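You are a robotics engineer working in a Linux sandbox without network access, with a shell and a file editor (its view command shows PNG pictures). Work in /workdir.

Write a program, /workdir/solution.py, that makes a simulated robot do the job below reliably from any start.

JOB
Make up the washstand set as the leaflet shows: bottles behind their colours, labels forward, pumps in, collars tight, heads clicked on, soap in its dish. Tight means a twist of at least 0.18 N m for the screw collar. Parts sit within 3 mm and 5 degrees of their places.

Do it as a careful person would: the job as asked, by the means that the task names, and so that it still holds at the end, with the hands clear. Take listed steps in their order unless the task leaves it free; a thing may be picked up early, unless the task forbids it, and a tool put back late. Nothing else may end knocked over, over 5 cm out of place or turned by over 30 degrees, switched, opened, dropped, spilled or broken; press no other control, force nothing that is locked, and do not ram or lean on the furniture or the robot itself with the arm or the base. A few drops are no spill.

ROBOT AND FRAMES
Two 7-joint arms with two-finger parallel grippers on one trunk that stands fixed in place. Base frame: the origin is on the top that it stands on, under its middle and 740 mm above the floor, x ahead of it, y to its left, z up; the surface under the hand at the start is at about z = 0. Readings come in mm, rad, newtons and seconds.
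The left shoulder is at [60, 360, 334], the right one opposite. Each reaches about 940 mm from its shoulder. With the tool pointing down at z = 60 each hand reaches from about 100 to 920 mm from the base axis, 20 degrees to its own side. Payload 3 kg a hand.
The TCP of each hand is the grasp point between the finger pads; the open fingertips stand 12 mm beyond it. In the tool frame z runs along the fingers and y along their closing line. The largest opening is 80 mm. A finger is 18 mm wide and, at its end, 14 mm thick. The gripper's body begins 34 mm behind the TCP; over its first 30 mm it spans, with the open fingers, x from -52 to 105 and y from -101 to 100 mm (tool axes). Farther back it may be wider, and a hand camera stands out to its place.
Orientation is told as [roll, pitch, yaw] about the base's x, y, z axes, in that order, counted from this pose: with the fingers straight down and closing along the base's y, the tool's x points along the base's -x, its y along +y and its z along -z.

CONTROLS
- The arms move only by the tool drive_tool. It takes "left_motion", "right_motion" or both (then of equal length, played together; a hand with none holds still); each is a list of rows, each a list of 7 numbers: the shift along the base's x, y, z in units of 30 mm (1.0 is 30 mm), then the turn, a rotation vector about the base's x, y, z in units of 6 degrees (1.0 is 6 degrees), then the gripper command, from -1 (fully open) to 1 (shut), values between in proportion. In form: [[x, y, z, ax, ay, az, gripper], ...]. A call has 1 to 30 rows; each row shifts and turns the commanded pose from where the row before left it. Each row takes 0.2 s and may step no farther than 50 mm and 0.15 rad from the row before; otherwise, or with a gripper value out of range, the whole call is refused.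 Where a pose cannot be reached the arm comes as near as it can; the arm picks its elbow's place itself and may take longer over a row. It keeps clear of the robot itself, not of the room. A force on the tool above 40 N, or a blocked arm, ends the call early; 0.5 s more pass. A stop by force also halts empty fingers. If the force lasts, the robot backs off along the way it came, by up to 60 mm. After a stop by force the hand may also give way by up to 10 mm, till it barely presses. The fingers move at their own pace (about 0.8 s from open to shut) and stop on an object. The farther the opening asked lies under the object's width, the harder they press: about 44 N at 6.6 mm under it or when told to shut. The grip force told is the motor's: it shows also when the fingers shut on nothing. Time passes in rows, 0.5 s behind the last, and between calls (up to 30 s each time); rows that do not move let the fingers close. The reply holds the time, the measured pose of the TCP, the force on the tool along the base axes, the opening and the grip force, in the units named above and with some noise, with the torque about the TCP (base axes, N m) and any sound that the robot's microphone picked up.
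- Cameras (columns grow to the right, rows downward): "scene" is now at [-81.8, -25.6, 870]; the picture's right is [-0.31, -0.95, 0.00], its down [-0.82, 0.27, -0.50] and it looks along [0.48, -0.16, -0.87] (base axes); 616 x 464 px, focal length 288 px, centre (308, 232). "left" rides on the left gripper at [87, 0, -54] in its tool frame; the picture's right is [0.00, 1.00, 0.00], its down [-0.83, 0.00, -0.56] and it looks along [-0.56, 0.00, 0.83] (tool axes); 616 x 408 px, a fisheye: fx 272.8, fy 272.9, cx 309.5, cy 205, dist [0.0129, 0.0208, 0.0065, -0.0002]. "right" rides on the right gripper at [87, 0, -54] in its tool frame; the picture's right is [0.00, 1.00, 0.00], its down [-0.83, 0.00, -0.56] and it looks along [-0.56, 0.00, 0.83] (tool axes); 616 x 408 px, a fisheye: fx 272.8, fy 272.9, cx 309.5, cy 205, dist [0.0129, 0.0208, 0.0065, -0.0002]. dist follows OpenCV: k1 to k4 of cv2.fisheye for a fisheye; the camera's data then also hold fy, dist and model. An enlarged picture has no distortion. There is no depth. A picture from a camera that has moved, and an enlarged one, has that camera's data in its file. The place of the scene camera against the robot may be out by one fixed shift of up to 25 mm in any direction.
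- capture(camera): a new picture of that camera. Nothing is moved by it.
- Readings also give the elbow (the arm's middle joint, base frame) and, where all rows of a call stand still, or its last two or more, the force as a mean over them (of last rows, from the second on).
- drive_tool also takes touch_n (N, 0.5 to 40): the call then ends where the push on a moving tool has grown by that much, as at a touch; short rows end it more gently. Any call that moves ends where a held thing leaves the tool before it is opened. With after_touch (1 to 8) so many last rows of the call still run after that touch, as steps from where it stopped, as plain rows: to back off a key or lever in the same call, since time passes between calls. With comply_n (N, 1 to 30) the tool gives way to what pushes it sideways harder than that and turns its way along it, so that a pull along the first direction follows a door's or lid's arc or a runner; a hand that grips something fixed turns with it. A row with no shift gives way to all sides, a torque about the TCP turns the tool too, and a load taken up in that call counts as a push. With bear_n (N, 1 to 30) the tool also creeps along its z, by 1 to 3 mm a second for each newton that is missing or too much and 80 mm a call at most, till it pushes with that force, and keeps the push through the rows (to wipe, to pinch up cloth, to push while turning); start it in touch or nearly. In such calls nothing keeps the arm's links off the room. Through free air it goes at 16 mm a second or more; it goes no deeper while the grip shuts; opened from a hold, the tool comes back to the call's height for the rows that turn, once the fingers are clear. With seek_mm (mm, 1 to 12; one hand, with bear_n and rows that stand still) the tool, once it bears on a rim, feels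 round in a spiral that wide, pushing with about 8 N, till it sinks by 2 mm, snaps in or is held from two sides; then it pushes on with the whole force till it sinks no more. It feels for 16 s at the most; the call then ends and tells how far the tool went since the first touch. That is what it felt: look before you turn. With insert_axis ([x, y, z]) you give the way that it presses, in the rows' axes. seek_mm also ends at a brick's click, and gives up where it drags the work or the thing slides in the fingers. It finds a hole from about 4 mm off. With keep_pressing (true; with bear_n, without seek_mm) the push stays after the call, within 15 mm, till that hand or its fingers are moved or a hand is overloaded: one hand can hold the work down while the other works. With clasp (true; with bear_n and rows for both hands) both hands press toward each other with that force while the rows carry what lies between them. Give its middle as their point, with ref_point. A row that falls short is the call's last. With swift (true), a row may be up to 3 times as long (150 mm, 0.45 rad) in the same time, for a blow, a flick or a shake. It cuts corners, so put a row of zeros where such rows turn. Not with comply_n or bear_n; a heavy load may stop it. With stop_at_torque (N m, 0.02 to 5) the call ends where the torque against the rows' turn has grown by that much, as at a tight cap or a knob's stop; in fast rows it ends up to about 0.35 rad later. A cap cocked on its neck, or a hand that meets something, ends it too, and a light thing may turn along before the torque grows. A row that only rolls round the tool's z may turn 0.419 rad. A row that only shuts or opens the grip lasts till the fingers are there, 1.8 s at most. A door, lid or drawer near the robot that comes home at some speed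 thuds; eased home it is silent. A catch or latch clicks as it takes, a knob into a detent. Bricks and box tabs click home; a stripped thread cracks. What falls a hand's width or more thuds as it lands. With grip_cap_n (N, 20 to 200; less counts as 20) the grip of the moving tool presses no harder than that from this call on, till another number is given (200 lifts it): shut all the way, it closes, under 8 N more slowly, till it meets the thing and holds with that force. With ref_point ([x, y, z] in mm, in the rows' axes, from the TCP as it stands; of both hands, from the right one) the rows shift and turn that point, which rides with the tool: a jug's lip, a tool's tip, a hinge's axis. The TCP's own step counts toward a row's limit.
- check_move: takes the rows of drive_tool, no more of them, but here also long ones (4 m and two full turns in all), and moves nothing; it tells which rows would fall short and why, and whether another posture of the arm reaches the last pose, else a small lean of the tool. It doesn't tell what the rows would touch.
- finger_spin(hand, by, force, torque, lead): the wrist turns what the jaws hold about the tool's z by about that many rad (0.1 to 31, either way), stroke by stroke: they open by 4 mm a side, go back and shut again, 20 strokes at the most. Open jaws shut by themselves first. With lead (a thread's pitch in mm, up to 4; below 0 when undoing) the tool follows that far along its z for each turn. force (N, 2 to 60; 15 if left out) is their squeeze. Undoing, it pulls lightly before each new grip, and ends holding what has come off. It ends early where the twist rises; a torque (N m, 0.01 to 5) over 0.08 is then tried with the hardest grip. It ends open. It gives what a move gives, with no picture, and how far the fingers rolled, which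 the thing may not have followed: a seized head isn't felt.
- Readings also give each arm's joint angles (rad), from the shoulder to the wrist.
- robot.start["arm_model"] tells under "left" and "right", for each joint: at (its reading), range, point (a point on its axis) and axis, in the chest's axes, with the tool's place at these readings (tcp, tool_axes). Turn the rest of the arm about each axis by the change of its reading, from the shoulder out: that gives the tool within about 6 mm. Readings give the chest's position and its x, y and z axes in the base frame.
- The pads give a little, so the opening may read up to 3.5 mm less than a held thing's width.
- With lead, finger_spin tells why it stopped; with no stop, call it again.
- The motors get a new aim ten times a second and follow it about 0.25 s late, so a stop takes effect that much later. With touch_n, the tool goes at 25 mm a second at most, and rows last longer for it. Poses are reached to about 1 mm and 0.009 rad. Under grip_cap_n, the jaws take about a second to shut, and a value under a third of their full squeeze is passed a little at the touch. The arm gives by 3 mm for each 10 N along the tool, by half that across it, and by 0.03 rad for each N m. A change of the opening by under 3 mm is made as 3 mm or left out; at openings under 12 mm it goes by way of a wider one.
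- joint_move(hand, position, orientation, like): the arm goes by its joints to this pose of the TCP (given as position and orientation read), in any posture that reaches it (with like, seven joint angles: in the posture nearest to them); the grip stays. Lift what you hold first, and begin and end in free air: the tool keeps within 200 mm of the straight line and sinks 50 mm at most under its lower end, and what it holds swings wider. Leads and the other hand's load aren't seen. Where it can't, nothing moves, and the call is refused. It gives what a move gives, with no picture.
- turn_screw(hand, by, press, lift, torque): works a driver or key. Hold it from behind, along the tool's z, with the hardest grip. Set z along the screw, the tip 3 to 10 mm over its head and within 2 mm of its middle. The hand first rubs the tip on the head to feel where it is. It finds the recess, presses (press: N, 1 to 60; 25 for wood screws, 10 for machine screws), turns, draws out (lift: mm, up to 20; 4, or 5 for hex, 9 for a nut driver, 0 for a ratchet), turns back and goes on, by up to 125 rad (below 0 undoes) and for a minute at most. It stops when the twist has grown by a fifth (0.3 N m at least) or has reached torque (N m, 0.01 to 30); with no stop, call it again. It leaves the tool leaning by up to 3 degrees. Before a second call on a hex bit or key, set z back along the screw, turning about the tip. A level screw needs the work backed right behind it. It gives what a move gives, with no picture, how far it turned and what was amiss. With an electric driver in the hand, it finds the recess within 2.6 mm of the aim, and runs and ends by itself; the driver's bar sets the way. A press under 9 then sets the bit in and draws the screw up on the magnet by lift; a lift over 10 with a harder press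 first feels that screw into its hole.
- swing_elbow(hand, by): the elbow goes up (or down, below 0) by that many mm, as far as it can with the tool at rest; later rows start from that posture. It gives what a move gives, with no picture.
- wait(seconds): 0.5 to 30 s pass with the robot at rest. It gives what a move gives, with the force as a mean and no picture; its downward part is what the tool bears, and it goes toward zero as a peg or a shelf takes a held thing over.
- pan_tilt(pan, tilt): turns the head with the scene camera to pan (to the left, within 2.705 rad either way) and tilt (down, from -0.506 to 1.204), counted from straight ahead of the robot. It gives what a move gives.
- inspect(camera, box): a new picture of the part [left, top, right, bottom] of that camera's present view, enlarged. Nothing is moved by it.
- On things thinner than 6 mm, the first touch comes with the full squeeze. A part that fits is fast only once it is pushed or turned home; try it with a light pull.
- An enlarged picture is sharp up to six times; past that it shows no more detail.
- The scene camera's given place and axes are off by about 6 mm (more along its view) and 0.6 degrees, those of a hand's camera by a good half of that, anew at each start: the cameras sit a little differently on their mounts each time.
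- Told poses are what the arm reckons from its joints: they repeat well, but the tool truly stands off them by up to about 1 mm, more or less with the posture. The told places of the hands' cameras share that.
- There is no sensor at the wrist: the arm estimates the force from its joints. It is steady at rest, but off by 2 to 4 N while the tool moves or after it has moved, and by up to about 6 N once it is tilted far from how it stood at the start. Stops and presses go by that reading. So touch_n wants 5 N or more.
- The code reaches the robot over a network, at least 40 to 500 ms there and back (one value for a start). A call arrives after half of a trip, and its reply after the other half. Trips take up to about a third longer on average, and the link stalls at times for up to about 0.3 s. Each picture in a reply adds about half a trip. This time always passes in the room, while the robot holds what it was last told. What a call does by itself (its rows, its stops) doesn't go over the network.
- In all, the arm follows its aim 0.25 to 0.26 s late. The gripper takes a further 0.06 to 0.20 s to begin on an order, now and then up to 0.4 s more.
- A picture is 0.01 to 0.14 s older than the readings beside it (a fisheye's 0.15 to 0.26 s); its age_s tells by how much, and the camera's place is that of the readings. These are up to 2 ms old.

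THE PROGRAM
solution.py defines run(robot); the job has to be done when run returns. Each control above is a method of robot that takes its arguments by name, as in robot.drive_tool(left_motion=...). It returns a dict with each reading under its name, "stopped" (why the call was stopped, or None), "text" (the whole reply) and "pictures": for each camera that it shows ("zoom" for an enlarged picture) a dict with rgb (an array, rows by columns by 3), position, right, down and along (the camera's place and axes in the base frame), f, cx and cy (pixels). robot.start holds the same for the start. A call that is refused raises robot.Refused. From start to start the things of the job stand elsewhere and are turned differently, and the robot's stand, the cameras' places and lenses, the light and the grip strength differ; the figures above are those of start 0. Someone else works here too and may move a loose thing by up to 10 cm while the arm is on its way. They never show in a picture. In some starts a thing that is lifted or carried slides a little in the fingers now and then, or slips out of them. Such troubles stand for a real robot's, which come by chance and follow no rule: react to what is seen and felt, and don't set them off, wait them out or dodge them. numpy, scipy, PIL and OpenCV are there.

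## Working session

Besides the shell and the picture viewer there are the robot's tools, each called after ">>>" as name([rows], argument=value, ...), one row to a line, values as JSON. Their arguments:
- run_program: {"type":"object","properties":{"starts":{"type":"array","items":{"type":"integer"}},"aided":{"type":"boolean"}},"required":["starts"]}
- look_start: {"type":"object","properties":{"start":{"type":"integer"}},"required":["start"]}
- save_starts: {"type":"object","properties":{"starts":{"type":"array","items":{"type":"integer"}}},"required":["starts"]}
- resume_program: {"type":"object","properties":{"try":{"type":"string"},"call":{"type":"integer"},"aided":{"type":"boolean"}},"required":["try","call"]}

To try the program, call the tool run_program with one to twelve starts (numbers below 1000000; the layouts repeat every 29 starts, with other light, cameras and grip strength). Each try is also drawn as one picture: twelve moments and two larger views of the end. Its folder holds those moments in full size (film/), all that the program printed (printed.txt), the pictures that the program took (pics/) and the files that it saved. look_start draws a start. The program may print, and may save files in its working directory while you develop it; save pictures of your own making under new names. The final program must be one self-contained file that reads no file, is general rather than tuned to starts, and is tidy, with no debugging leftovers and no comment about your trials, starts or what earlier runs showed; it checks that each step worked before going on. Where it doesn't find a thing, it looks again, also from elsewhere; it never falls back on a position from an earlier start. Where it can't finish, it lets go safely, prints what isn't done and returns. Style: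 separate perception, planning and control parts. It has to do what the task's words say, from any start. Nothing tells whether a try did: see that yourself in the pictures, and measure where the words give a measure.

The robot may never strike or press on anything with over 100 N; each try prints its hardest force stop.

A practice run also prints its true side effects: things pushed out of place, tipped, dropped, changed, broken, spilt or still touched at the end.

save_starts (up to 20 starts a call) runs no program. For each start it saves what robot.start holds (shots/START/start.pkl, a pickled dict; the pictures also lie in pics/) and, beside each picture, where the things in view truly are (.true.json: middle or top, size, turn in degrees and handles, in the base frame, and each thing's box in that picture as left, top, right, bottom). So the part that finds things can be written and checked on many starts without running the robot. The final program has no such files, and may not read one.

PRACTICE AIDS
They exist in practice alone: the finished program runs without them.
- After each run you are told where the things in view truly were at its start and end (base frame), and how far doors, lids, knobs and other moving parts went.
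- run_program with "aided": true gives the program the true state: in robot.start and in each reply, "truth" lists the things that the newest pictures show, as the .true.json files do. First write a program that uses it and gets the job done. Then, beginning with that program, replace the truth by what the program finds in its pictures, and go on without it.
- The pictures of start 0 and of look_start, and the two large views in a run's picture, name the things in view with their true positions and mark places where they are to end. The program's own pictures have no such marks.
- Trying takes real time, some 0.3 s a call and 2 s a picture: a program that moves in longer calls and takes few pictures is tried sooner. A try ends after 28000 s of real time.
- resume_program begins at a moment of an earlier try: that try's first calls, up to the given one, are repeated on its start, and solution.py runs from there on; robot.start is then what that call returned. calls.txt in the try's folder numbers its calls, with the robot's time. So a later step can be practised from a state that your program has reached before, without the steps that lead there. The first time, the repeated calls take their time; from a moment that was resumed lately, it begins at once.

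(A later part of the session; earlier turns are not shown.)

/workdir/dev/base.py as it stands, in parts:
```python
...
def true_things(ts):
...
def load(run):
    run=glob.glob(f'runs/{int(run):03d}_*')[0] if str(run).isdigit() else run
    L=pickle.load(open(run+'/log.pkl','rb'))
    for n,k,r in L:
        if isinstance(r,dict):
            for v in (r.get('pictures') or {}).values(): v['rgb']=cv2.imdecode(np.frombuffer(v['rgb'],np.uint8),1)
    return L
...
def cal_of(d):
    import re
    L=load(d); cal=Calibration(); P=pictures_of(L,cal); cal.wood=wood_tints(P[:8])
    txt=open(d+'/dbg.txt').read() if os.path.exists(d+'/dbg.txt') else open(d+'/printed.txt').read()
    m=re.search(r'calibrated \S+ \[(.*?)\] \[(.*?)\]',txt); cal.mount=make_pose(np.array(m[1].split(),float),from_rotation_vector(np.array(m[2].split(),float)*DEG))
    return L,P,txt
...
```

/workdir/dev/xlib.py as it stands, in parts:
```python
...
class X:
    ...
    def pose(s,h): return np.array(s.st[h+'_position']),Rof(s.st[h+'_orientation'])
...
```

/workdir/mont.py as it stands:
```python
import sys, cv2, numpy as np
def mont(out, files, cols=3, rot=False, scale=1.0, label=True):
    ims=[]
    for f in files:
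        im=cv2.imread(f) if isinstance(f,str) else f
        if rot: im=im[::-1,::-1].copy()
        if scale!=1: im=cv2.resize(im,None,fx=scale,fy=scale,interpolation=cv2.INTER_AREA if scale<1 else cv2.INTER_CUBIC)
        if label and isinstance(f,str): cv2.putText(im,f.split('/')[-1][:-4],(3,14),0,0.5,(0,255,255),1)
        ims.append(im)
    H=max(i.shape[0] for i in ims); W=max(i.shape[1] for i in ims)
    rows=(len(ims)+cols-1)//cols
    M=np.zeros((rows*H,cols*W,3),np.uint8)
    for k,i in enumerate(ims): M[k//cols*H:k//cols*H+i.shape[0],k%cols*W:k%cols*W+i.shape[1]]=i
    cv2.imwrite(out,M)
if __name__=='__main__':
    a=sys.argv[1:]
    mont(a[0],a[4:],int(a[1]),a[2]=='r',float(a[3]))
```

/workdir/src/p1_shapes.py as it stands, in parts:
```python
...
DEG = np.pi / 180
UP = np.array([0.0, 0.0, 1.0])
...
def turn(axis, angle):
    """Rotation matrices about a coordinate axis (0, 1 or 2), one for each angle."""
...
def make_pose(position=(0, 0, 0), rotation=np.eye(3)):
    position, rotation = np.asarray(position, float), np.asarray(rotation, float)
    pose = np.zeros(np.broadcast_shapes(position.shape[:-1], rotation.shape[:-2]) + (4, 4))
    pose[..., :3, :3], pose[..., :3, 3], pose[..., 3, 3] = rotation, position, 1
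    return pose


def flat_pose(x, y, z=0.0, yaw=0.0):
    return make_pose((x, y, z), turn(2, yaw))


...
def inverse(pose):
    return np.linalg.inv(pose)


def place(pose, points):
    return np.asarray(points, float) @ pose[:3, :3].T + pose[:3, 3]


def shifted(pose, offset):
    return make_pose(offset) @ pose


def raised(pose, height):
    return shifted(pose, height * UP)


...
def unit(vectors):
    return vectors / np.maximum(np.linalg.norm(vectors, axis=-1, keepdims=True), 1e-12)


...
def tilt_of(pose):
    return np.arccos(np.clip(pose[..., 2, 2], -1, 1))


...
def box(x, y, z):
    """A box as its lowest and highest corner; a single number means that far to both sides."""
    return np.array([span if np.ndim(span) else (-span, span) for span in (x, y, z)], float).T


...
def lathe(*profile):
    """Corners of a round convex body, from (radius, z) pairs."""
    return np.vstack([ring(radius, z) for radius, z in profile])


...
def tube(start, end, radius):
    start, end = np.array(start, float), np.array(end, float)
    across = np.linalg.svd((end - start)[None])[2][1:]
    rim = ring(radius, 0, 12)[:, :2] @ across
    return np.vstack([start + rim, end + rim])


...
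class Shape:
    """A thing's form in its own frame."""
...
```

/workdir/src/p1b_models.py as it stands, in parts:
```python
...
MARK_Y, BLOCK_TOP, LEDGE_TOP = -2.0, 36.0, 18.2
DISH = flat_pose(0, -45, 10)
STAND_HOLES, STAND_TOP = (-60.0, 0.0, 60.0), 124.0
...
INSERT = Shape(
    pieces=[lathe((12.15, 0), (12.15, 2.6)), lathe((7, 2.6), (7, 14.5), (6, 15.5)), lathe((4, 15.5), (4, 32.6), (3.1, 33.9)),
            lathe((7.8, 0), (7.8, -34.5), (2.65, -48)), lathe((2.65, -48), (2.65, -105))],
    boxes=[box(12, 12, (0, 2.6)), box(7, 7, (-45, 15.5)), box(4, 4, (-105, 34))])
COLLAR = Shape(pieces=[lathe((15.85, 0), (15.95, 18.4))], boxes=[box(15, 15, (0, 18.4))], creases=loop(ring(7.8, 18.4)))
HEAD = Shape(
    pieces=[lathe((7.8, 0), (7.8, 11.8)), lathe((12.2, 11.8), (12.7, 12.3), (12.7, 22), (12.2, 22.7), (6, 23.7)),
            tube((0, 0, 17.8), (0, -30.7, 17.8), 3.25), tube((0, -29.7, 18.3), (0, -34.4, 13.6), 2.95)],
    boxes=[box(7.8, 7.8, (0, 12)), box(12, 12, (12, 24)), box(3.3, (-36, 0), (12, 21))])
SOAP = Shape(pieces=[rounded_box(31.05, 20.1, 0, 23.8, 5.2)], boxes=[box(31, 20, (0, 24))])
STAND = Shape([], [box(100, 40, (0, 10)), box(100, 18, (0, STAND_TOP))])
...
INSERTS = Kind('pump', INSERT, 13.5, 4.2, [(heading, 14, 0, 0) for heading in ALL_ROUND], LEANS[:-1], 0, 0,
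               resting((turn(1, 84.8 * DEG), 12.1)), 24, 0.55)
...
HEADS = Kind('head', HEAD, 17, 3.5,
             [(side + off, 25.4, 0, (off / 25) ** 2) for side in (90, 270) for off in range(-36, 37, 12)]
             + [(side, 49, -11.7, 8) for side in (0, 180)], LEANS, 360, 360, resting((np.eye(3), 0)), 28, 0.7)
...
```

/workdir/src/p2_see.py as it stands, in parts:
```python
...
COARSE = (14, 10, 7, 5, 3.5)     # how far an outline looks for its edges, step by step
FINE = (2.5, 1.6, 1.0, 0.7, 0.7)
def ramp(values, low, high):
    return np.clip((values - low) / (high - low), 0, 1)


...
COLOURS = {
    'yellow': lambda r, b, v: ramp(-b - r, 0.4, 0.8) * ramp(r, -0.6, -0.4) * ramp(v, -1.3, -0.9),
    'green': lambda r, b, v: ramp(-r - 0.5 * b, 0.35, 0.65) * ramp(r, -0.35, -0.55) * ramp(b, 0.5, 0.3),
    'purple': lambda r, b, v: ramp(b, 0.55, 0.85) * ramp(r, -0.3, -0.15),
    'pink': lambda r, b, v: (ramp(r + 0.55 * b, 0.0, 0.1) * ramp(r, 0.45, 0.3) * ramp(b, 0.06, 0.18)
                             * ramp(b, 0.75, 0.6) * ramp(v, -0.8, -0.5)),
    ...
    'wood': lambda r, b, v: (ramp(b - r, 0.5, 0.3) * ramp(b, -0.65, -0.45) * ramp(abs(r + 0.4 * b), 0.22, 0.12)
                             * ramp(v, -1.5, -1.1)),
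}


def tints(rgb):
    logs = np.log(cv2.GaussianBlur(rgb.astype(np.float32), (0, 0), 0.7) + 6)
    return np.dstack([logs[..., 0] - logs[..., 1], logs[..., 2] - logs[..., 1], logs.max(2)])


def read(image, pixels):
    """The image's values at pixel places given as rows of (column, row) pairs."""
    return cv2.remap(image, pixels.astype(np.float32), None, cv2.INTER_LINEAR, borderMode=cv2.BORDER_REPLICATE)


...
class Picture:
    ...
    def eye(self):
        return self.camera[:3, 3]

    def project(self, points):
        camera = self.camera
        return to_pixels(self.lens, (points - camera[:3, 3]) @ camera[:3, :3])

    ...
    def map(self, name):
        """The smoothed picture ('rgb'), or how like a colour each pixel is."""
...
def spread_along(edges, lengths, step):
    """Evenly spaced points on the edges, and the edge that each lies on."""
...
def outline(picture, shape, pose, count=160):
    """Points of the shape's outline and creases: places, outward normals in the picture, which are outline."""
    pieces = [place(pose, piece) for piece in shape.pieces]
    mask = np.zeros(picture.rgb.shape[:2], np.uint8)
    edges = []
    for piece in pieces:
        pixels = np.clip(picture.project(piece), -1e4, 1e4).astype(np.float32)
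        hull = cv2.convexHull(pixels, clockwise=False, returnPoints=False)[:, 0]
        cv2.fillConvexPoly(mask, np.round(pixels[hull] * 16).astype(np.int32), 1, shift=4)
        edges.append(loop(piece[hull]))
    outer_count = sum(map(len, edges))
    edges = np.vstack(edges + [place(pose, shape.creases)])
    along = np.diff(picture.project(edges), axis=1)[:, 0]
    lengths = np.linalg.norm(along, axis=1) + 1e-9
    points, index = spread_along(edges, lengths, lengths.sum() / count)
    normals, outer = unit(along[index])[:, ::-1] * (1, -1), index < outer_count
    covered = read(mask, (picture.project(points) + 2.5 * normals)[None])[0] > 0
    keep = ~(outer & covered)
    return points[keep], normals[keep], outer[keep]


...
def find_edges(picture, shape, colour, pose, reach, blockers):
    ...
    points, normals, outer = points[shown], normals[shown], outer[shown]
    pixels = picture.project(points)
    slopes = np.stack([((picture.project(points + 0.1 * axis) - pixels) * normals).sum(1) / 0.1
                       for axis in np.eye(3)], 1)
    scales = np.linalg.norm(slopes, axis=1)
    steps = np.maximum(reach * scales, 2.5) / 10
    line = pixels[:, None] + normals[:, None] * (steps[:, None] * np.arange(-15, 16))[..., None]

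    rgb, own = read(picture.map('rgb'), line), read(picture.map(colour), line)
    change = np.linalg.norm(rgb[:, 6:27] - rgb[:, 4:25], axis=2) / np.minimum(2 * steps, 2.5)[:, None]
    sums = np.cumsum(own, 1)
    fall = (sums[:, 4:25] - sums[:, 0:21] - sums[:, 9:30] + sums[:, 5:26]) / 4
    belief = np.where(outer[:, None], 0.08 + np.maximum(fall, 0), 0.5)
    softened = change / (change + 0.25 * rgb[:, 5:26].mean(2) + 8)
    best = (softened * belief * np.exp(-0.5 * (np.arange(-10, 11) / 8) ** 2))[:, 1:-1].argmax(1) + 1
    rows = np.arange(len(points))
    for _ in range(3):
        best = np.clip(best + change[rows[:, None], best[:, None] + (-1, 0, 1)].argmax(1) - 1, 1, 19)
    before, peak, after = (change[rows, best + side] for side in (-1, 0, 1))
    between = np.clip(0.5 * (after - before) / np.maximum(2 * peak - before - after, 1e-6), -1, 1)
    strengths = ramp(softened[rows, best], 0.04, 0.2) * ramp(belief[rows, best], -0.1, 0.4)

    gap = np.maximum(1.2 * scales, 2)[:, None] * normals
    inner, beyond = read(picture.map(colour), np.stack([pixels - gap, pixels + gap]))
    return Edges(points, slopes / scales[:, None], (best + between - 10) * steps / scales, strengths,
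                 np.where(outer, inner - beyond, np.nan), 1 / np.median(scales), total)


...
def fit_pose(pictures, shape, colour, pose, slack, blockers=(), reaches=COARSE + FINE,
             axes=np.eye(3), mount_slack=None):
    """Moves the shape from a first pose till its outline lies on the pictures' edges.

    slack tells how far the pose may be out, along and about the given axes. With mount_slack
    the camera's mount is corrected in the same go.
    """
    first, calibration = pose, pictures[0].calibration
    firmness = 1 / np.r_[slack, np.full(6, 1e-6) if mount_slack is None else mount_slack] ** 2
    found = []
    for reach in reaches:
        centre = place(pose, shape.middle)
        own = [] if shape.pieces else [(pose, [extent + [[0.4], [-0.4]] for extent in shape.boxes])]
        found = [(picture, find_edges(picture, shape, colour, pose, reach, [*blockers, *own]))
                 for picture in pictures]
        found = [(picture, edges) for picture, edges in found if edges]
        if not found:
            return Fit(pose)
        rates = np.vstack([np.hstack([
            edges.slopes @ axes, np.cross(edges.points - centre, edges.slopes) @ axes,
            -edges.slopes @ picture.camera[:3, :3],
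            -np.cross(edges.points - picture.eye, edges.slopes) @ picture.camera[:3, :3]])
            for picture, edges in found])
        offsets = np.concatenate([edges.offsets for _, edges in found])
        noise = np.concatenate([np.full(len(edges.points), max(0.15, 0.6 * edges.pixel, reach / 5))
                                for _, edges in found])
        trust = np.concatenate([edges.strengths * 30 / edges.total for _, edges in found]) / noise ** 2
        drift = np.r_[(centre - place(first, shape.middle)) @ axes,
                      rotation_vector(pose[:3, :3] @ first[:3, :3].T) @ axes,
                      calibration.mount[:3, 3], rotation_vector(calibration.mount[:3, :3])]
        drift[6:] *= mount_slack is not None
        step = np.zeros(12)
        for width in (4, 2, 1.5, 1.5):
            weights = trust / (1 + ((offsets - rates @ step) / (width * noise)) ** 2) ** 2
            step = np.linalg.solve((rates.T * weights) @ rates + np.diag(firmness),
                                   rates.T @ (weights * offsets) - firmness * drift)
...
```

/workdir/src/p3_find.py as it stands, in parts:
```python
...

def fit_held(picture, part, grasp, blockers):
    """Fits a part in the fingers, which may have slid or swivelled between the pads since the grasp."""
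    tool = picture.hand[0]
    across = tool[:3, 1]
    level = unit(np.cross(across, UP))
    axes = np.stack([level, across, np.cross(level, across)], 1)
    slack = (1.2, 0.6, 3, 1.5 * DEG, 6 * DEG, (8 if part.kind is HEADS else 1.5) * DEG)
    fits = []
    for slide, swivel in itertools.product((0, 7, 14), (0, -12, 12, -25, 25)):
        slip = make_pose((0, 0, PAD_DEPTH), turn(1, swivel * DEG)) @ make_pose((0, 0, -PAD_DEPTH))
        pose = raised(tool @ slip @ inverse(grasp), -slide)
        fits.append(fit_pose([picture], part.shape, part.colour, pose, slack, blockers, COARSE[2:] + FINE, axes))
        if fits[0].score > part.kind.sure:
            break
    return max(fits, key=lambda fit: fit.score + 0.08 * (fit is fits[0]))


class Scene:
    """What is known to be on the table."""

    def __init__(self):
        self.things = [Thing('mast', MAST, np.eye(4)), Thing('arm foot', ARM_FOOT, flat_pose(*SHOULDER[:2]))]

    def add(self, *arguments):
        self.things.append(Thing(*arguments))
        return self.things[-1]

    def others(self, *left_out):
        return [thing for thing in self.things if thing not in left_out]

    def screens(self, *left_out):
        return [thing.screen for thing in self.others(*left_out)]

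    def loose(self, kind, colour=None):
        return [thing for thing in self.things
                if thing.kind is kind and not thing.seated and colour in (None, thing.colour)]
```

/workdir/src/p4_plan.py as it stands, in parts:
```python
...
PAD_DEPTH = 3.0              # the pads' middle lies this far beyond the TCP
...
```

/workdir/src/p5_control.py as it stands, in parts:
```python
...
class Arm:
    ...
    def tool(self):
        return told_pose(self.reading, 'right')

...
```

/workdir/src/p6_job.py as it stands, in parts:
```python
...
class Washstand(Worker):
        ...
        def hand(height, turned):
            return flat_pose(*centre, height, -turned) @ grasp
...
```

```bash
cd /workdir && cp -r src src_v1 && grep -l calibrated runs/*/dbg.txt runs/*/printed.txt 2>/dev/null | tr '\n' ' '; python3 - <<'E'
import re
p='src/p2_see.py'; s=open(p).read()
p1='src/p1b_models.py'
s=s.replace("""                             * ramp(v, -1.5, -1.1)),
}
""","""                             * ramp(v, -1.5, -1.1)),
    'black or grey': lambda r, b, v: np.maximum(COLOURS['black'](r, b, v), COLOURS['pale'](r, b, v)),
    'warm pale': lambda r, b, v: (ramp(b - r, 0.12, 0.36) * ramp(b, 0.8, 0.65) * ramp(r, -0.55, -0.42)
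                                  * ramp(r, 0.0, -0.07) * ramp(v, -1.0, -0.6)),
}
# A sheen turns black parts grey, and light from the table warms the pale ones.
SHADES = {'black': ('black', 'black or grey'), 'pale': ('pale', 'warm pale')}
""")
s=s.replace("""    rgb, own = read(picture.map('rgb'), line), read(picture.map(colour), line)
""","""    shades = [picture.map(shade) for shade in SHADES.get(colour, [colour])]
    rgb = read(picture.map('rgb'), line)
""")
s=s.replace("""    sums = np.cumsum(own, 1)
    fall = (sums[:, 4:25] - sums[:, 0:21] - sums[:, 9:30] + sums[:, 5:26]) / 4
""","""    sums = np.cumsum([read(shade, line) for shade in shades], 2)
    fall = (sums[..., 4:25] - sums[..., 0:21] - sums[..., 9:30] + sums[..., 5:26]).max(0) / 4
""")
s=s.replace("""    inner, beyond = read(picture.map(colour), np.stack([pixels - gap, pixels + gap]))
""","""    contrasts = np.max([np.subtract(*read(shade, np.stack([pixels - gap, pixels + gap]))) for shade in shades], 0)
""").replace("np.where(outer, inner - beyond, np.nan)","np.where(outer, contrasts, np.nan)")
s=s.replace("""    lengths = np.linalg.norm(along, axis=1) + 1e-9
    points, index = spread_along(edges, lengths, lengths.sum() / count)
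""","""    lengths = np.linalg.norm(along, axis=1)
    shares = lengths + 0.5 * lengths.mean()      # so that tight bends, with their short edges, get their due
    points, index = spread_along(edges, shares, shares.sum() / count)
""")
open(p,'w').write(s)
E
cat > dev/t_fit.py <<'E'
"""scores and errors of fits in the logged close pictures, true and false"""
exec(open('dev/base.py').read())
import re
rng=np.random.default_rng(0); R={}
for d in sys.argv[1:]:
    L,P,txt=cal_of(d)
    for m in re.finditer(r'\[(\d+)\] (spot black|take \w+|check \w+|host \w+)',txt):
        p=[p for p in P if p.call==int(m[1])][0]
        if not p.truth: continue
        th=[t for t,u in zip(true_things(p.truth),p.truth+[{}]*9)]
        th=true_things([t for t in p.truth if t['tilt']<2]); word=m[2].split()
        cands=[t for t in th if (t.colour=='black' if word[1]=='black' else t.name.startswith(word[1]))]
        if not cands: continue
        t=min(cands,key=lambda t:np.linalg.norm(p.project(t.middle if t.kind is not INSERTS else t.pose[:3,3])-308))
        if not t.kind or np.linalg.norm(p.project(t.pose[:3,3])-308)>330: continue
        bl=[u.screen for u in th if u is not t]
        slack=(20,20,0.3,0.003,0.003,0.3 if t.kind.look_alike else 1e-4)
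        f=fit_pose([p],t.shape,t.colour,shifted(t.pose,(*rng.uniform(-4,4,2),0)),slack,bl,COARSE[1:]+FINE)
        g=fit_pose([p],t.shape,t.colour,f.pose,(20,20,5)+slack[3:],bl,FINE)
        a=rng.uniform(0,6.28); r=t.shape.radius*1.6 if t.kind is not INSERTS else 30
        h=fit_pose([p],t.shape,t.colour,shifted(t.pose,(r*np.cos(a),r*np.sin(a),0)),slack,bl,COARSE[1:]+FINE)
        false=h.score if np.linalg.norm((h.pose-t.pose)[:3,3])>5 else 0
        R.setdefault((t.kind.name,word[0]),[]).append((f.score,np.linalg.norm((f.pose-t.pose)[:2,3]),(g.pose-t.pose)[2,3],false,f.sharp,h.sharp*(false>0)))
        if f.score<0.6 or false>0.4: print(d[-10:],m[0],f'score {f.score:.2f} sharp {f.sharp:.2f} seen {f.seen:.2f} false {false:.2f} {h.sharp:.2f} seen {h.seen:.2f}')
for k,v in sorted(R.items()):
    v=np.array(v); print(k,len(v),'score min/med',v[:,0].min().round(2),np.median(v[:,0]).round(2),'sharp min',v[:,4].min().round(2),'err max',v[:,1].max().round(1),'dz',np.median(v[:,2]).round(1),'false max',v[:,3].max().round(2),v[:,5].max().round(2))
E
python3 dev/t_fit.py runs/013_start0 runs/015_start*
```

```text
runs/015_start1/dbg.txt runs/015_start2/dbg.txt runs/015_start3/dbg.txt runs/015_start4/dbg.txt runs/015_start5/dbg.txt runs/015_start6/dbg.txt runs/015_start7/dbg.txt runs/015_start8/dbg.txt runs/012_start0/printed.txt runs/013_start0/printed.txt 013_start0 [162] take pump score 0.59 sharp 0.60 seen 1.00 false 0.21 0.37 seen 1.00
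013_start0 [211] host pump score 0.00 sharp 0.00 seen 0.00 false 0.00 0.00 seen 0.00
013_start0 [337] host pump score 0.00 sharp 0.00 seen 0.00 false 0.00 0.00 seen 0.00
013_start0 [1745] host pump score 0.50 sharp 0.67 seen 0.37 false 0.23 0.33 seen 0.53
013_start0 [1769] host pump score 0.50 sharp 0.46 seen 0.46 false 0.33 0.44 seen 0.55
013_start0 [1782] check head score 0.89 sharp 0.95 seen 1.00 false 0.48 0.54 seen 0.92
015_start1 [159] take pump score 0.57 sharp 0.56 seen 1.00 false 0.16 0.32 seen 1.00
015_start1 [177] take pump score 0.59 sharp 0.61 seen 1.00 false 0.17 0.36 seen 0.88
015_start1 [206] host pump score 0.00 sharp 0.00 seen 0.00 false 0.09 0.75 seen 0.14
015_start2 [61] spot black score 0.96 sharp 0.95 seen 1.00 false 0.94 0.90 seen 0.33
015_start2 [202] host pump score 0.00 sharp 0.00 seen 0.00 false 0.18 0.26 seen 0.31
015_start2 [272] host pump score 0.00 sharp 0.00 seen 0.00 false 0.21 0.29 seen 0.42
015_start3 [160] take pump score 0.51 sharp 0.55 seen 1.00 false 0.25 0.39 seen 1.00
015_start4 [55] spot black score 0.97 sharp 0.97 seen 1.00 false 0.46 0.46 seen 0.45
015_start4 [142] take pump score 0.60 sharp 0.62 seen 1.00 false 0.12 0.21 seen 0.85
015_start4 [246] host pump score 0.00 sharp 0.00 seen 0.00 false 0.00 0.00 seen 0.00
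015_start4 [306] host pump score 0.00 sharp 0.00 seen 0.00 false 0.00 0.00 seen 0.00
015_start4 [397] host pump score 0.29 sharp 0.46 seen 0.44 false 0.26 0.42 seen 0.50
('bottle', 'check') 15 score min/med 0.86 0.94 sharp min 0.92 err max 2.1 dz 0.6 false max 0.29 0.75
('bottle', 'host') 20 score min/med 0.81 0.9 sharp min 0.78 err max 2.3 dz 0.2 false max 0.25 0.49
('bottle', 'take') 16 score min/med 0.85 0.91 sharp min 0.87 err max 2.0 dz 0.3 false max 0.24 0.4
('collar', 'check') 17 score min/med 0.75 0.89 sharp min 0.83 err max 2.5 dz 0.5 false max 0.39 0.59
('collar', 'spot') 18 score min/med 0.8 0.88 sharp min 0.93 err max 2.5 dz 0.4 false max 0.18 0.35
('collar', 'take') 9 score min/med 0.9 0.94 sharp min 0.9 err max 2.2 dz 0.2 false max 0.22 0.44
('head', 'check') 10 score min/med 0.82 0.88 sharp min 0.77 err max 3.2 dz 1.3 false max 0.48 0.67
('head', 'spot') 18 score min/med 0.87 0.91 sharp min 0.86 err max 2.7 dz 2.4 false max 0.94 0.9
('head', 'take') 6 score min/med 0.87 0.95 sharp min 0.77 err max 2.8 dz 1.7 false max 0.23 0.38
('pump', 'check') 13 score min/med 0.82 1.0 sharp min 0.91 err max 2.4 dz 0.1 false max 0.28 0.45
('pump', 'host') 16 score min/med 0.0 0.4 sharp min 0.0 err max 4.8 dz 0.0 false max 0.33 0.75
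('pump', 'take') 14 score min/med 0.51 0.63 sharp min 0.55 err max 2.4 dz -0.5 false max 0.29 0.47
('soap', 'check') 1 score min/med 0.96 0.96 sharp min 0.99 err max 1.3 dz 0.7 false max 0.16 0.44
('soap', 'take') 1 score min/med 0.82 0.82 sharp min 0.98 err max 1.4 dz 0.7 false max 0.17 0.51
```

```bash
cd /workdir && python3 - <<'E'
p='src/p1b_models.py'; s=open(p).read()
old=s[s.index("HEAD = Shape("):s.index("SOAP = Shape(")]
new='''HEAD = Shape(
    pieces=[lathe((7.9, 0), (7.9, 11.8)), lathe((12.35, 11.8), (12.85, 12.3), (12.85, 22), (12.35, 22.7), (6, 23.7)),
            tube((0, 0, 17.8), (0, -31, 17.8), 3.3), tube((0, -30, 18.3), (0, -34.8, 13.6), 3)],
    boxes=[box(7.8, 7.8, (0, 12)), box(12, 12, (12, 24)), box(3.3, (-36, 0), (12, 21))])
'''
s=s.replace(old,new).replace("DISH = flat_pose(0, -45, 10)","DISH = flat_pose(0, -45, 12)")
open(p,'w').write(s)
E
cat > dev/t_held.py <<'E'
"""fit_held on logged pictures, with made-up slips: error at the part's foot"""
exec(open('dev/base.py').read())
import re
rng=np.random.default_rng(0); R={}
for d in sys.argv[1:]:
    L,P,txt=cal_of(d)
    for m in re.finditer(r'\[(\d+)\] held (\w+)',txt):
        p=[p for p in P if p.call==int(m[1])][0]; tool=p.hand[0]
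        if not p.truth: continue
        th=true_things(p.truth); c=[t for t in th if t.name.startswith(m[2])]
        if not c: continue
        t=min(c,key=lambda t:np.linalg.norm(place(t.pose,(0,0,t.kind.grip_height))-tool[:3,3])); bl=[u.screen for u in th if u is not t]
        foot=np.array((0,0,t.shape.bounds[0,2])); true=t.pose
        # the fingers centre the part
        off=place(inverse(tool),place(true,(0,0,t.kind.grip_height)))[1]; true=shifted(true,-off*tool[:3,1])
        for slide,sw in ((0,0),(0,0),(rng.uniform(2,9),0),(rng.uniform(0,6),rng.choice((-1,1))*rng.uniform(4,15))):
            slip=make_pose((0,0,PAD_DEPTH),turn(1,-sw*DEG))@make_pose((0,0,-PAD_DEPTH))
            nominal=tool@slip@inverse(tool)@shifted(true,rng.normal(0,0.5,3)+slide*UP)
            t.pose=nominal; t0=time.time(); f=fit_held(p,t,inverse(nominal)@tool,bl); e=place(f.pose,foot)-place(true,foot)
            R.setdefault((t.kind.name,'swivel' if sw else 'slide' if slide else 'none'),[]).append((f.score,np.linalg.norm(e[:2]),abs(e[2]),tilt_of(f.pose)/DEG,time.time()-t0))
            if np.linalg.norm(e[:2])>3.5 or f.score<0.55: print(d[-10:],m[0],f'slide {slide:.0f} sw {sw:.0f} score {f.score:.2f} sharp {f.sharp:.2f} e',e,f'tilt {tilt_of(f.pose)/DEG:.1f}')
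for k,v in sorted(R.items()):
    v=np.array(v); print(k,len(v),'score min/med',v[:,0].min().round(2),np.median(v[:,0]).round(2),'xy med/max',np.median(v[:,1]).round(1),v[:,1].max().round(1),'z',v[:,2].max().round(1),'tilt',np.median(v[:,3]).round(1),v[:,3].max().round(1),'s',v[:,4].mean().round(2))
E
python3 dev/t_held.py runs/013_start0 runs/015_start*
```

```text
013_start0 [169] held pump slide 0 sw 0 score 0.51 sharp 0.67 e [-1.02 -1.03  0.59] tilt 1.9
013_start0 [169] held pump slide 0 sw 0 score 0.51 sharp 0.70 e [ 0.33 -0.33  2.29] tilt 1.0
013_start0 [169] held pump slide 3 sw 0 score 0.53 sharp 0.77 e [-2.16 -1.12  0.75] tilt 2.5
013_start0 [169] held pump slide 3 sw 11 score 0.52 sharp 0.66 e [-2.12 -1.46  0.78] tilt 2.3
013_start0 [171] held pump slide 0 sw 0 score 0.48 sharp 0.70 e [1.05 0.16 0.61] tilt 0.9
015_start2 [146] held pump slide 0 sw 10 score 0.57 sharp 0.53 e [ 8.65  3.99 -4.29] tilt 2.4
015_start2 [164] held pump slide 5 sw 0 score 0.56 sharp 0.63 e [-4.22 -3.11  5.12] tilt 3.9
015_start3 [150] held pump slide 4 sw 11 score 0.53 sharp 0.57 e [11.51  8.44  1.45] tilt 5.9
015_start3 [169] held pump slide 0 sw 0 score 0.50 sharp 0.63 e [7.79 3.36 0.38] tilt 7.7
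015_start3 [169] held pump slide 0 sw 0 score 0.54 sharp 0.76 e [7.56 1.65 0.87] tilt 6.6
015_start3 [169] held pump slide 9 sw 0 score 0.57 sharp 0.66 e [-4.49 -1.96 -5.09] tilt 3.3
015_start3 [169] held pump slide 5 sw -11 score 0.50 sharp 0.58 e [10.25  3.28  5.15] tilt 1.9
015_start3 [171] held pump slide 0 sw 0 score 0.49 sharp 0.70 e [5.87 1.99 1.86] tilt 4.8
015_start3 [171] held pump slide 0 sw 0 score 0.44 sharp 0.53 e [12.48  3.96  2.08] tilt 10.0
015_start3 [171] held pump slide 2 sw 0 score 0.55 sharp 0.82 e [3.65 1.43 1.56] tilt 3.2
015_start3 [171] held pump slide 3 sw 12 score 0.61 sharp 0.89 e [-8.13 -1.73  1.55] tilt 7.1
015_start3 [176] held pump slide 0 sw 0 score 0.49 sharp 0.68 e [13.68  3.79  3.19] tilt 11.0
015_start3 [176] held pump slide 0 sw 0 score 0.54 sharp 0.77 e [13.26  4.    2.68] tilt 10.3
015_start3 [176] held pump slide 8 sw 0 score 0.45 sharp 0.62 e [-5.38 -1.53  5.47] tilt 4.1
015_start3 [176] held pump slide 2 sw -11 score 0.58 sharp 0.85 e [-9.79 -2.67  0.61] tilt 6.5
015_start3 [181] held pump slide 0 sw 0 score 0.51 sharp 0.75 e [3.95 1.4  0.96] tilt 3.6
015_start3 [181] held pump slide 0 sw 0 score 0.53 sharp 0.67 e [13.5   4.44  3.53] tilt 11.3
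015_start3 [181] held pump slide 8 sw 0 score 0.53 sharp 0.79 e [4.13 1.52 1.06] tilt 3.6
015_start3 [181] held pump slide 2 sw 11 score 0.48 sharp 0.71 e [-20.61  -4.64   2.38] tilt 9.5
015_start3 [186] held pump slide 0 sw 0 score 0.47 sharp 0.70 e [6.58 2.58 1.14] tilt 5.8
015_start3 [186] held pump slide 0 sw 0 score 0.47 sharp 0.70 e [6.48 2.56 1.15] tilt 5.7
015_start3 [186] held pump slide 4 sw 0 score 0.46 sharp 0.68 e [7.12 2.7  1.25] tilt 5.9
015_start3 [186] held pump slide 1 sw 14 score 0.52 sharp 0.81 e [-2.9  -0.4   0.19] tilt 1.6
015_start3 [188] held pump slide 0 sw 0 score 0.55 sharp 0.83 e [5.29 2.32 0.41] tilt 4.1
015_start3 [188] held pump slide 0 sw 0 score 0.52 sharp 0.71 e [5.57 3.44 0.4 ] tilt 5.6
015_start3 [188] held pump slide 4 sw 0 score 0.50 sharp 0.67 e [9.4  3.28 6.83] tilt 8.3
015_start3 [188] held pump slide 6 sw -9 score 0.52 sharp 0.64 e [8.96 3.54 6.13] tilt 2.4
015_start4 [132] held pump slide 5 sw 14 score 0.57 sharp 0.60 e [-20.57   1.17   2.39] tilt 8.8
015_start4 [150] held pump slide 3 sw -9 score 0.56 sharp 0.57 e [-17.92  10.6    6.94] tilt 10.9
('bottle', 'none') 30 score min/med 0.73 0.84 xy med/max 0.9 1.8 z 1.7 tilt 0.9 1.6 s 0.04
('bottle', 'slide') 15 score min/med 0.75 0.83 xy med/max 0.9 2.5 z 1.6 tilt 0.9 1.8 s 0.03
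('bottle', 'swivel') 15 score min/med 0.71 0.83 xy med/max 0.8 1.9 z 1.6 tilt 0.8 1.5 s 0.18
('collar', 'none') 18 score min/med 0.87 0.94 xy med/max 0.7 1.0 z 0.7 tilt 0.4 0.7 s 0.06
('collar', 'slide') 9 score min/med 0.87 0.95 xy med/max 0.7 1.2 z 0.9 tilt 0.5 0.7 s 0.26
('collar', 'swivel') 9 score min/med 0.87 0.95 xy med/max 0.7 1.1 z 0.7 tilt 0.5 0.8 s 0.11
('head', 'none') 14 score min/med 0.93 0.97 xy med/max 1.2 2.1 z 1.5 tilt 0.8 2.1 s 0.06
('head', 'slide') 7 score min/med 0.93 0.97 xy med/max 1.1 2.1 z 1.6 tilt 0.8 2.3 s 0.03
('head', 'swivel') 7 score min/med 0.92 0.97 xy med/max 1.2 2.3 z 1.6 tilt 1.0 2.3 s 0.07
('pump', 'none') 40 score min/med 0.44 0.6 xy med/max 1.5 14.2 z 3.6 tilt 1.5 11.3 s 0.22
('pump', 'slide') 20 score min/med 0.45 0.57 xy med/max 2.4 10.0 z 6.8 tilt 1.9 8.3 s 0.17
('pump', 'swivel') 20 score min/med 0.48 0.58 xy med/max 3.1 21.1 z 6.9 tilt 1.9 10.9 s 0.35
('soap', 'none') 2 score min/med 0.74 0.74 xy med/max 1.2 1.2 z 1.1 tilt 0.2 0.2 s 0.04
('soap', 'slide') 1 score min/med 0.74 0.74 xy med/max 1.2 1.2 z 1.1 tilt 0.2 0.2 s 0.03
('soap', 'swivel') 1 score min/med 0.74 0.74 xy med/max 1.1 1.1 z 1.1 tilt 0.2 0.2 s 0.44
```

```bash
cd /workdir && python3 - <<'E'
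exec(open('dev/base.py').read())
ims=[]
for d,c in (('runs/015_start3',176),('runs/015_start2',146),('runs/015_start4',150)):
    L,P,txt=cal_of(d); p=[p for p in P if p.call==c][0]; tool=p.hand[0]
    th=true_things(p.truth); t=min([t for t in th if t.kind is INSERTS],key=lambda t:np.linalg.norm(t.pose[:3,3]-tool[:3,3])); bl=[u.screen for u in th if u is not t]
    off=place(inverse(tool),place(t.pose,(0,0,13)))[1]; t.pose=shifted(t.pose,-off*tool[:3,1])
    print(place(inverse(tool),t.pose[:3,3]),p.rgb.shape,p.lens['f'])
    im=cv2.resize(p.rgb[...,::-1],None,fx=1.5,fy=1.5,interpolation=cv2.INTER_CUBIC)
    e=find_edges(p,INSERT,'pale',t.pose,2.5,bl)
    for pt,sl,o,st in zip(e.points,e.slopes,e.offsets,e.strengths):
        a=(p.project(pt)+0.5)*1.5; b=(p.project(pt+sl*o)+0.5)*1.5
        cv2.circle(im,tuple(a.astype(int)),1,(0,0,255),-1); cv2.circle(im,tuple(b.astype(int)),1,(0,int(255*st),int(0)),-1)
    u=int(p.project(t.pose[:3,3])[0]*1.5); ims.append(im[:,u-200:u+200])
cv2.imwrite('tmp/a.png',np.hstack(ims))
E
```

```text
[ 0.02  0.02 20.08] (616, 616, 3) 324.4
[-5.66 -0.05 18.05] (616, 616, 3) 516.3
[ 0.47  0.03 15.9 ] (616, 616, 3) 414.5
```

View /workdir/tmp/a.png

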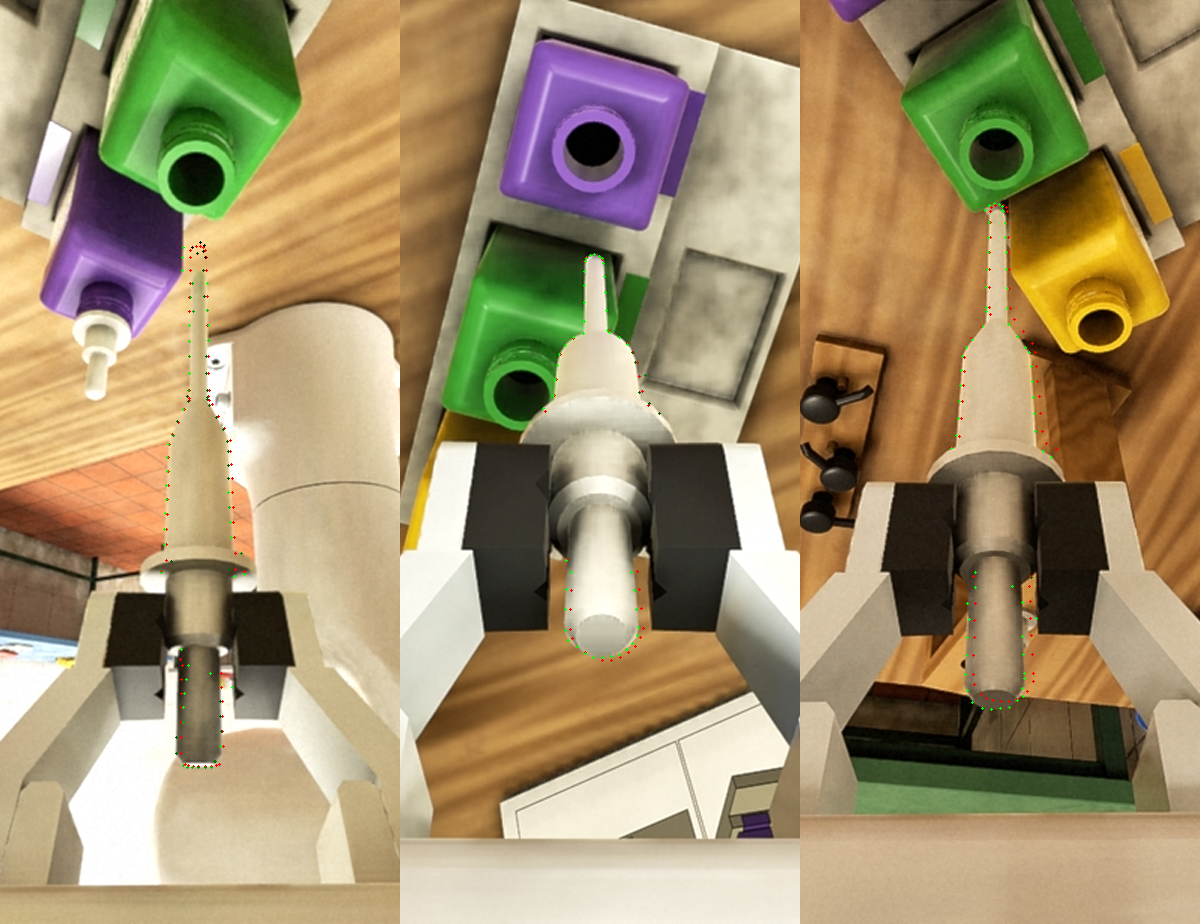

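```bash
cd /workdir && python3 - <<'E'
p='dev/t_held.py'; s=open(p).read()
s=s.replace("th=true_things(p.truth);","th=true_things([t for t in p.truth if t['tilt']<1]);")
s=s.replace("        foot=np.array","        if np.linalg.norm(place(t.pose,(0,0,t.kind.grip_height))-tool[:3,3])>15 or (os.environ.get('K') and t.kind.name!=os.environ['K']): continue\n        foot=np.array")
s=s.replace("for slide,sw in ((0,0),(0,0),(rng.uniform(2,9),0),(rng.uniform(0,6),rng.choice((-1,1))*rng.uniform(4,15))):","for slide,sw in [(0,0),(0,0),(rng.uniform(2,9),0)]+[(rng.uniform(0,6),rng.choice((-1,1))*rng.uniform(3,15)) for _ in range(3)]:")
s=s.replace("or f.score<0.55","or f.sharp<0.65").replace("append((f.score,","append((f.sharp,").replace("'score min/med'","'sharp min/med'")
open(p,'w').write(s)
E
K=pump python3 dev/t_held.py runs/013_start0 runs/015_start[1-4]
```

```text
013_start0 [153] held pump slide 4 sw 10 score 0.59 sharp 0.61 e [ 4.32  5.77 -2.03] tilt 3.1
013_start0 [169] held pump slide 4 sw 11 score 0.58 sharp 0.81 e [ 5.66  2.37 -9.11] tilt 1.2
013_start0 [171] held pump slide 2 sw 8 score 0.63 sharp 0.94 e [ 3.56  1.26 -4.85] tilt 0.5
013_start0 [171] held pump slide 5 sw -6 score 0.61 sharp 0.91 e [ 3.42  1.26 -4.36] tilt 0.2
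013_start0 [171] held pump slide 0 sw 5 score 0.59 sharp 0.90 e [ 3.37  1.21 -4.09] tilt 0.1
015_start1 [168] held pump slide 8 sw 0 score 0.59 sharp 0.72 e [-2.09 -3.61  3.47] tilt 2.0
015_start1 [184] held pump slide 6 sw 7 score 0.55 sharp 0.72 e [ 4.62  0.14 -1.54] tilt 0.6
015_start2 [146] held pump slide 1 sw 9 score 0.63 sharp 0.60 e [ 8.83  3.62 -3.06] tilt 2.9
015_start2 [164] held pump slide 5 sw 0 score 0.58 sharp 0.70 e [-4.13 -3.07  4.95] tilt 4.1
015_start2 [182] held pump slide 4 sw 11 score 0.73 sharp 0.69 e [ 8.86 -4.69 -2.19] tilt 4.3
015_start2 [182] held pump slide 2 sw -7 score 0.56 sharp 0.58 e [-12.49   5.18   2.5 ] tilt 6.6
015_start3 [150] held pump slide 5 sw -11 score 0.57 sharp 0.64 e [-19.   -13.71   4.95] tilt 9.3
015_start3 [150] held pump slide 5 sw -15 score 0.55 sharp 0.60 e [-20.21 -11.55   7.32] tilt 8.4
015_start3 [150] held pump slide 5 sw -15 score 0.55 sharp 0.62 e [-20.16 -11.94   7.07] tilt 8.5
015_start3 [169] held pump slide 0 sw 0 score 0.46 sharp 0.52 e [ 7.22  2.03 -0.11] tilt 5.2
015_start3 [169] held pump slide 9 sw 0 score 0.56 sharp 0.80 e [7.56 1.71 0.9 ] tilt 6.5
015_start3 [169] held pump slide 4 sw -13 score 0.49 sharp 0.63 e [23.04  7.    7.23] tilt 10.7
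015_start3 [169] held pump slide 4 sw 10 score 0.56 sharp 0.74 e [-4.78 -1.54 -3.83] tilt 1.5
015_start4 [132] held pump slide 1 sw 7 score 0.65 sharp 0.68 e [-8.26  0.23  0.04] tilt 2.6
015_start4 [132] held pump slide 1 sw -3 score 0.64 sharp 0.63 e [ 7.64 -0.05  0.6 ] tilt 4.0
('pump', 'none') 28 sharp min/med 0.52 0.86 xy med/max 0.8 7.5 z 3.4 tilt 0.5 5.2 s 0.13
('pump', 'slide') 14 sharp min/med 0.7 0.83 xy med/max 2.0 7.8 z 5.2 tilt 0.5 6.5 s 0.11
('pump', 'swivel') 42 sharp min/med 0.58 0.85 xy med/max 2.4 24.1 z 9.1 tilt 0.7 10.7 s 0.24
```

```bash
cd /workdir && python3 - <<'E'
p='src/p2_see.py'; s=open(p).read()
s=s.replace("axes=np.eye(3), mount_slack=None):","axes=np.eye(3), pivot=None, mount_slack=None):")
s=s.replace("""    slack tells how far the pose may be out, along and about the given axes. With mount_slack
    the camera's mount is corrected in the same go.
""","""    slack tells how far the pose may be out, along and about the given axes through the pivot (a point
    of the shape, its middle if left out). With mount_slack the camera's mount is corrected in the same go.
""")
s=s.replace("""    first, calibration = pose, pictures[0].calibration
""","""    first, calibration, pivot = pose, pictures[0].calibration, shape.middle if pivot is None else pivot
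""")
s=s.replace("centre = place(pose, shape.middle)","centre = place(pose, pivot)").replace("(centre - place(first, shape.middle))","(centre - place(first, pivot))")
open(p,'w').write(s)
p='src/p3_find.py'; s=open(p).read()
old=s[s.index("def fit_held"):s.index("class Scene")]
new='''def fit_held(picture, part, grasp, blockers):
    """Fits a part in the fingers, which may have slid or swivelled between the pads since the grasp."""
    tool, pads = picture.hand[0], PAD_DEPTH * UP
    across = tool[:3, 1]
    level = unit(np.cross(across, UP))
    axes = np.stack([level, across, np.cross(level, across)], 1)
    slack = (0.8, 0.6, 2, 1.5 * DEG, 3 * DEG, (8 if part.kind is HEADS else 1.5) * DEG)
    best = (-np.inf, None)
    for slide, swivel in itertools.product((0, 4, 8, 13), (0, -4, 4, -9, 9, -15, 15, -24, 24)):
        pose = raised(tool @ make_pose(pads, turn(1, swivel * DEG)) @ make_pose(-pads) @ inverse(grasp), -slide)
        fit = fit_pose([picture], part.shape, part.colour, pose, slack, blockers, COARSE[3:] + FINE, axes,
                       place(inverse(pose) @ tool, pads))
        merit = fit.sharp + 0.3 * fit.score - 0.005 * (slide + abs(swivel))
        best = max(best, (merit, fit), key=lambda pair: pair[0])
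        if best[0] > 1.12:
            break
    return best[1]


'''
open(p,'w').write(s.replace(old,new))
E
(K=pump python3 dev/t_held.py runs/013_start0 runs/015_start[12] > tmp/o1 &  K=pump python3 dev/t_held.py runs/015_start[34] > tmp/o2; wait; cat tmp/o1 tmp/o2)
```

```text
015_start1 [168] held pump slide 5 sw 5 score 0.62 sharp 0.81 e [ 2.01  2.93 -1.61] tilt 1.8
015_start2 [164] held pump slide 0 sw -11 score 0.65 sharp 0.85 e [ 3.19  1.65 -1.98] tilt 1.8
('pump', 'none') 20 sharp min/med 0.72 0.93 xy med/max 0.7 2.8 z 2.9 tilt 0.4 1.1 s 0.37
('pump', 'slide') 10 sharp min/med 0.84 0.94 xy med/max 0.7 3.1 z 2.6 tilt 0.4 1.0 s 0.35
('pump', 'swivel') 30 sharp min/med 0.7 0.93 xy med/max 0.7 3.6 z 3.0 tilt 0.3 1.8 s 0.46
015_start3 [169] held pump slide 4 sw -9 score 0.55 sharp 0.73 e [14.    4.29  0.4 ] tilt 7.1
('pump', 'none') 8 sharp min/med 0.84 0.91 xy med/max 1.5 2.5 z 1.5 tilt 0.5 1.1 s 0.24
('pump', 'slide') 4 sharp min/med 0.88 0.95 xy med/max 1.6 2.3 z 1.7 tilt 0.8 1.2 s 0.29
('pump', 'swivel') 12 sharp min/med 0.73 0.92 xy med/max 1.8 14.6 z 1.4 tilt 0.6 7.1 s 0.35
```

```bash
cd /workdir && python3 - <<'E'
exec(open('dev/base.py').read())
from scipy.spatial import ConvexHull
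pts=np.vstack(HEAD.pieces)
# support height of the centre of mass over all down directions: local minima are rests
for com in ((0,-1.2,14.8),(0,-2.5,15)):
    com=np.array(com); rng=np.random.default_rng(0); res={}
    from scipy.optimize import minimize
    for k in range(150):
        d=unit(rng.normal(size=3))
        for step in (0.03,0.01,0.003):
            for _ in range(300):
                c=unit(d+step*rng.normal(size=(40,3))); h=((pts-com)@c.T).max(0); i=h.argmin()
                if h[i]>=((pts-com)@d).max()-1e-4: break
                d=c[i]
        key=tuple(np.round(d*4).astype(int)); res.setdefault(key,[]).append((d,((pts-com)@d).max()))
    for k,v in sorted(res.items(),key=lambda kv:-len(kv[1]))[:9]: print(len(v),v[0][0],round(v[0][1],1))
    print()
L=pickle.load(open('runs/015_start4/log.pkl','rb'))
for t in L[-1][2]['truth']: print(t['name'],t['centre'],t['yaw'],t['tilt'],end='; ')
E
```

```text
38 [0. 0. 1.] 8.9
30 [-0.88 -0.28 -0.37] 12.5
22 [ 0.88 -0.28 -0.37] 12.5
16 [-0. -0. -1.] 14.8
15 [ 0.96 -0.28 -0.  ] 12.5
11 [-0.96 -0.28 -0.  ] 12.5
4 [-0.24  0.9  -0.37] 13.9
3 [0.71 0.7  0.  ] 13.7
2 [ 0.09  1.   -0.  ] 14.0

57 [-0. -0.  1.] 8.7
22 [-0.88 -0.28 -0.37] 12.2
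22 [ 0.88 -0.28 -0.37] 12.2
16 [-0.96 -0.28 -0.  ] 12.1
15 [ 0.96 -0.28 -0.  ] 12.1
9 [-0.  0. -1.] 15.0
5 [0.09 1.   0.  ] 15.3
2 [ 0.03 -0.42 -0.91] 15.9
1 [ 0.35 -0.41 -0.84] 15.9

cement caddy [440.0, -195.0, 18.0] 178.0 0; yellow pump bottle [520.0, -233.0, 69.0] 178.0 0; pump insert [361.0, -228.0, 89.0] -31.0 0; green pump bottle [439.0, -230.0, 69.0] 177.0 0; pump insert [520.0, -233.0, 89.0] 173.0 0; purple pump bottle [360.0, -227.0, 69.0] 178.0 0; pump insert [440.0, -230.0, 89.0] 126.0 0; pink soap cake [442.0, -151.0, 24.0] -3.0 0; screw collar [439.0, -230.0, 121.0] 153.0 0; pump head [361.0, -216.0, 159.0] 178.0 0; screw collar [520.0, -233.0, 121.0] 167.0 0; pump head [521.0, -221.0, 158.0] 178.0 0; screw collar [360.0, -227.0, 121.0] 111.0 0; pump head [440.0, -218.0, 159.0] 177.0 0; washstand set leaflet [594.0, 47.0, 133.0] -45.0 0; pump stand [681.0, -371.0, 62.0] -57.0 0; 
```

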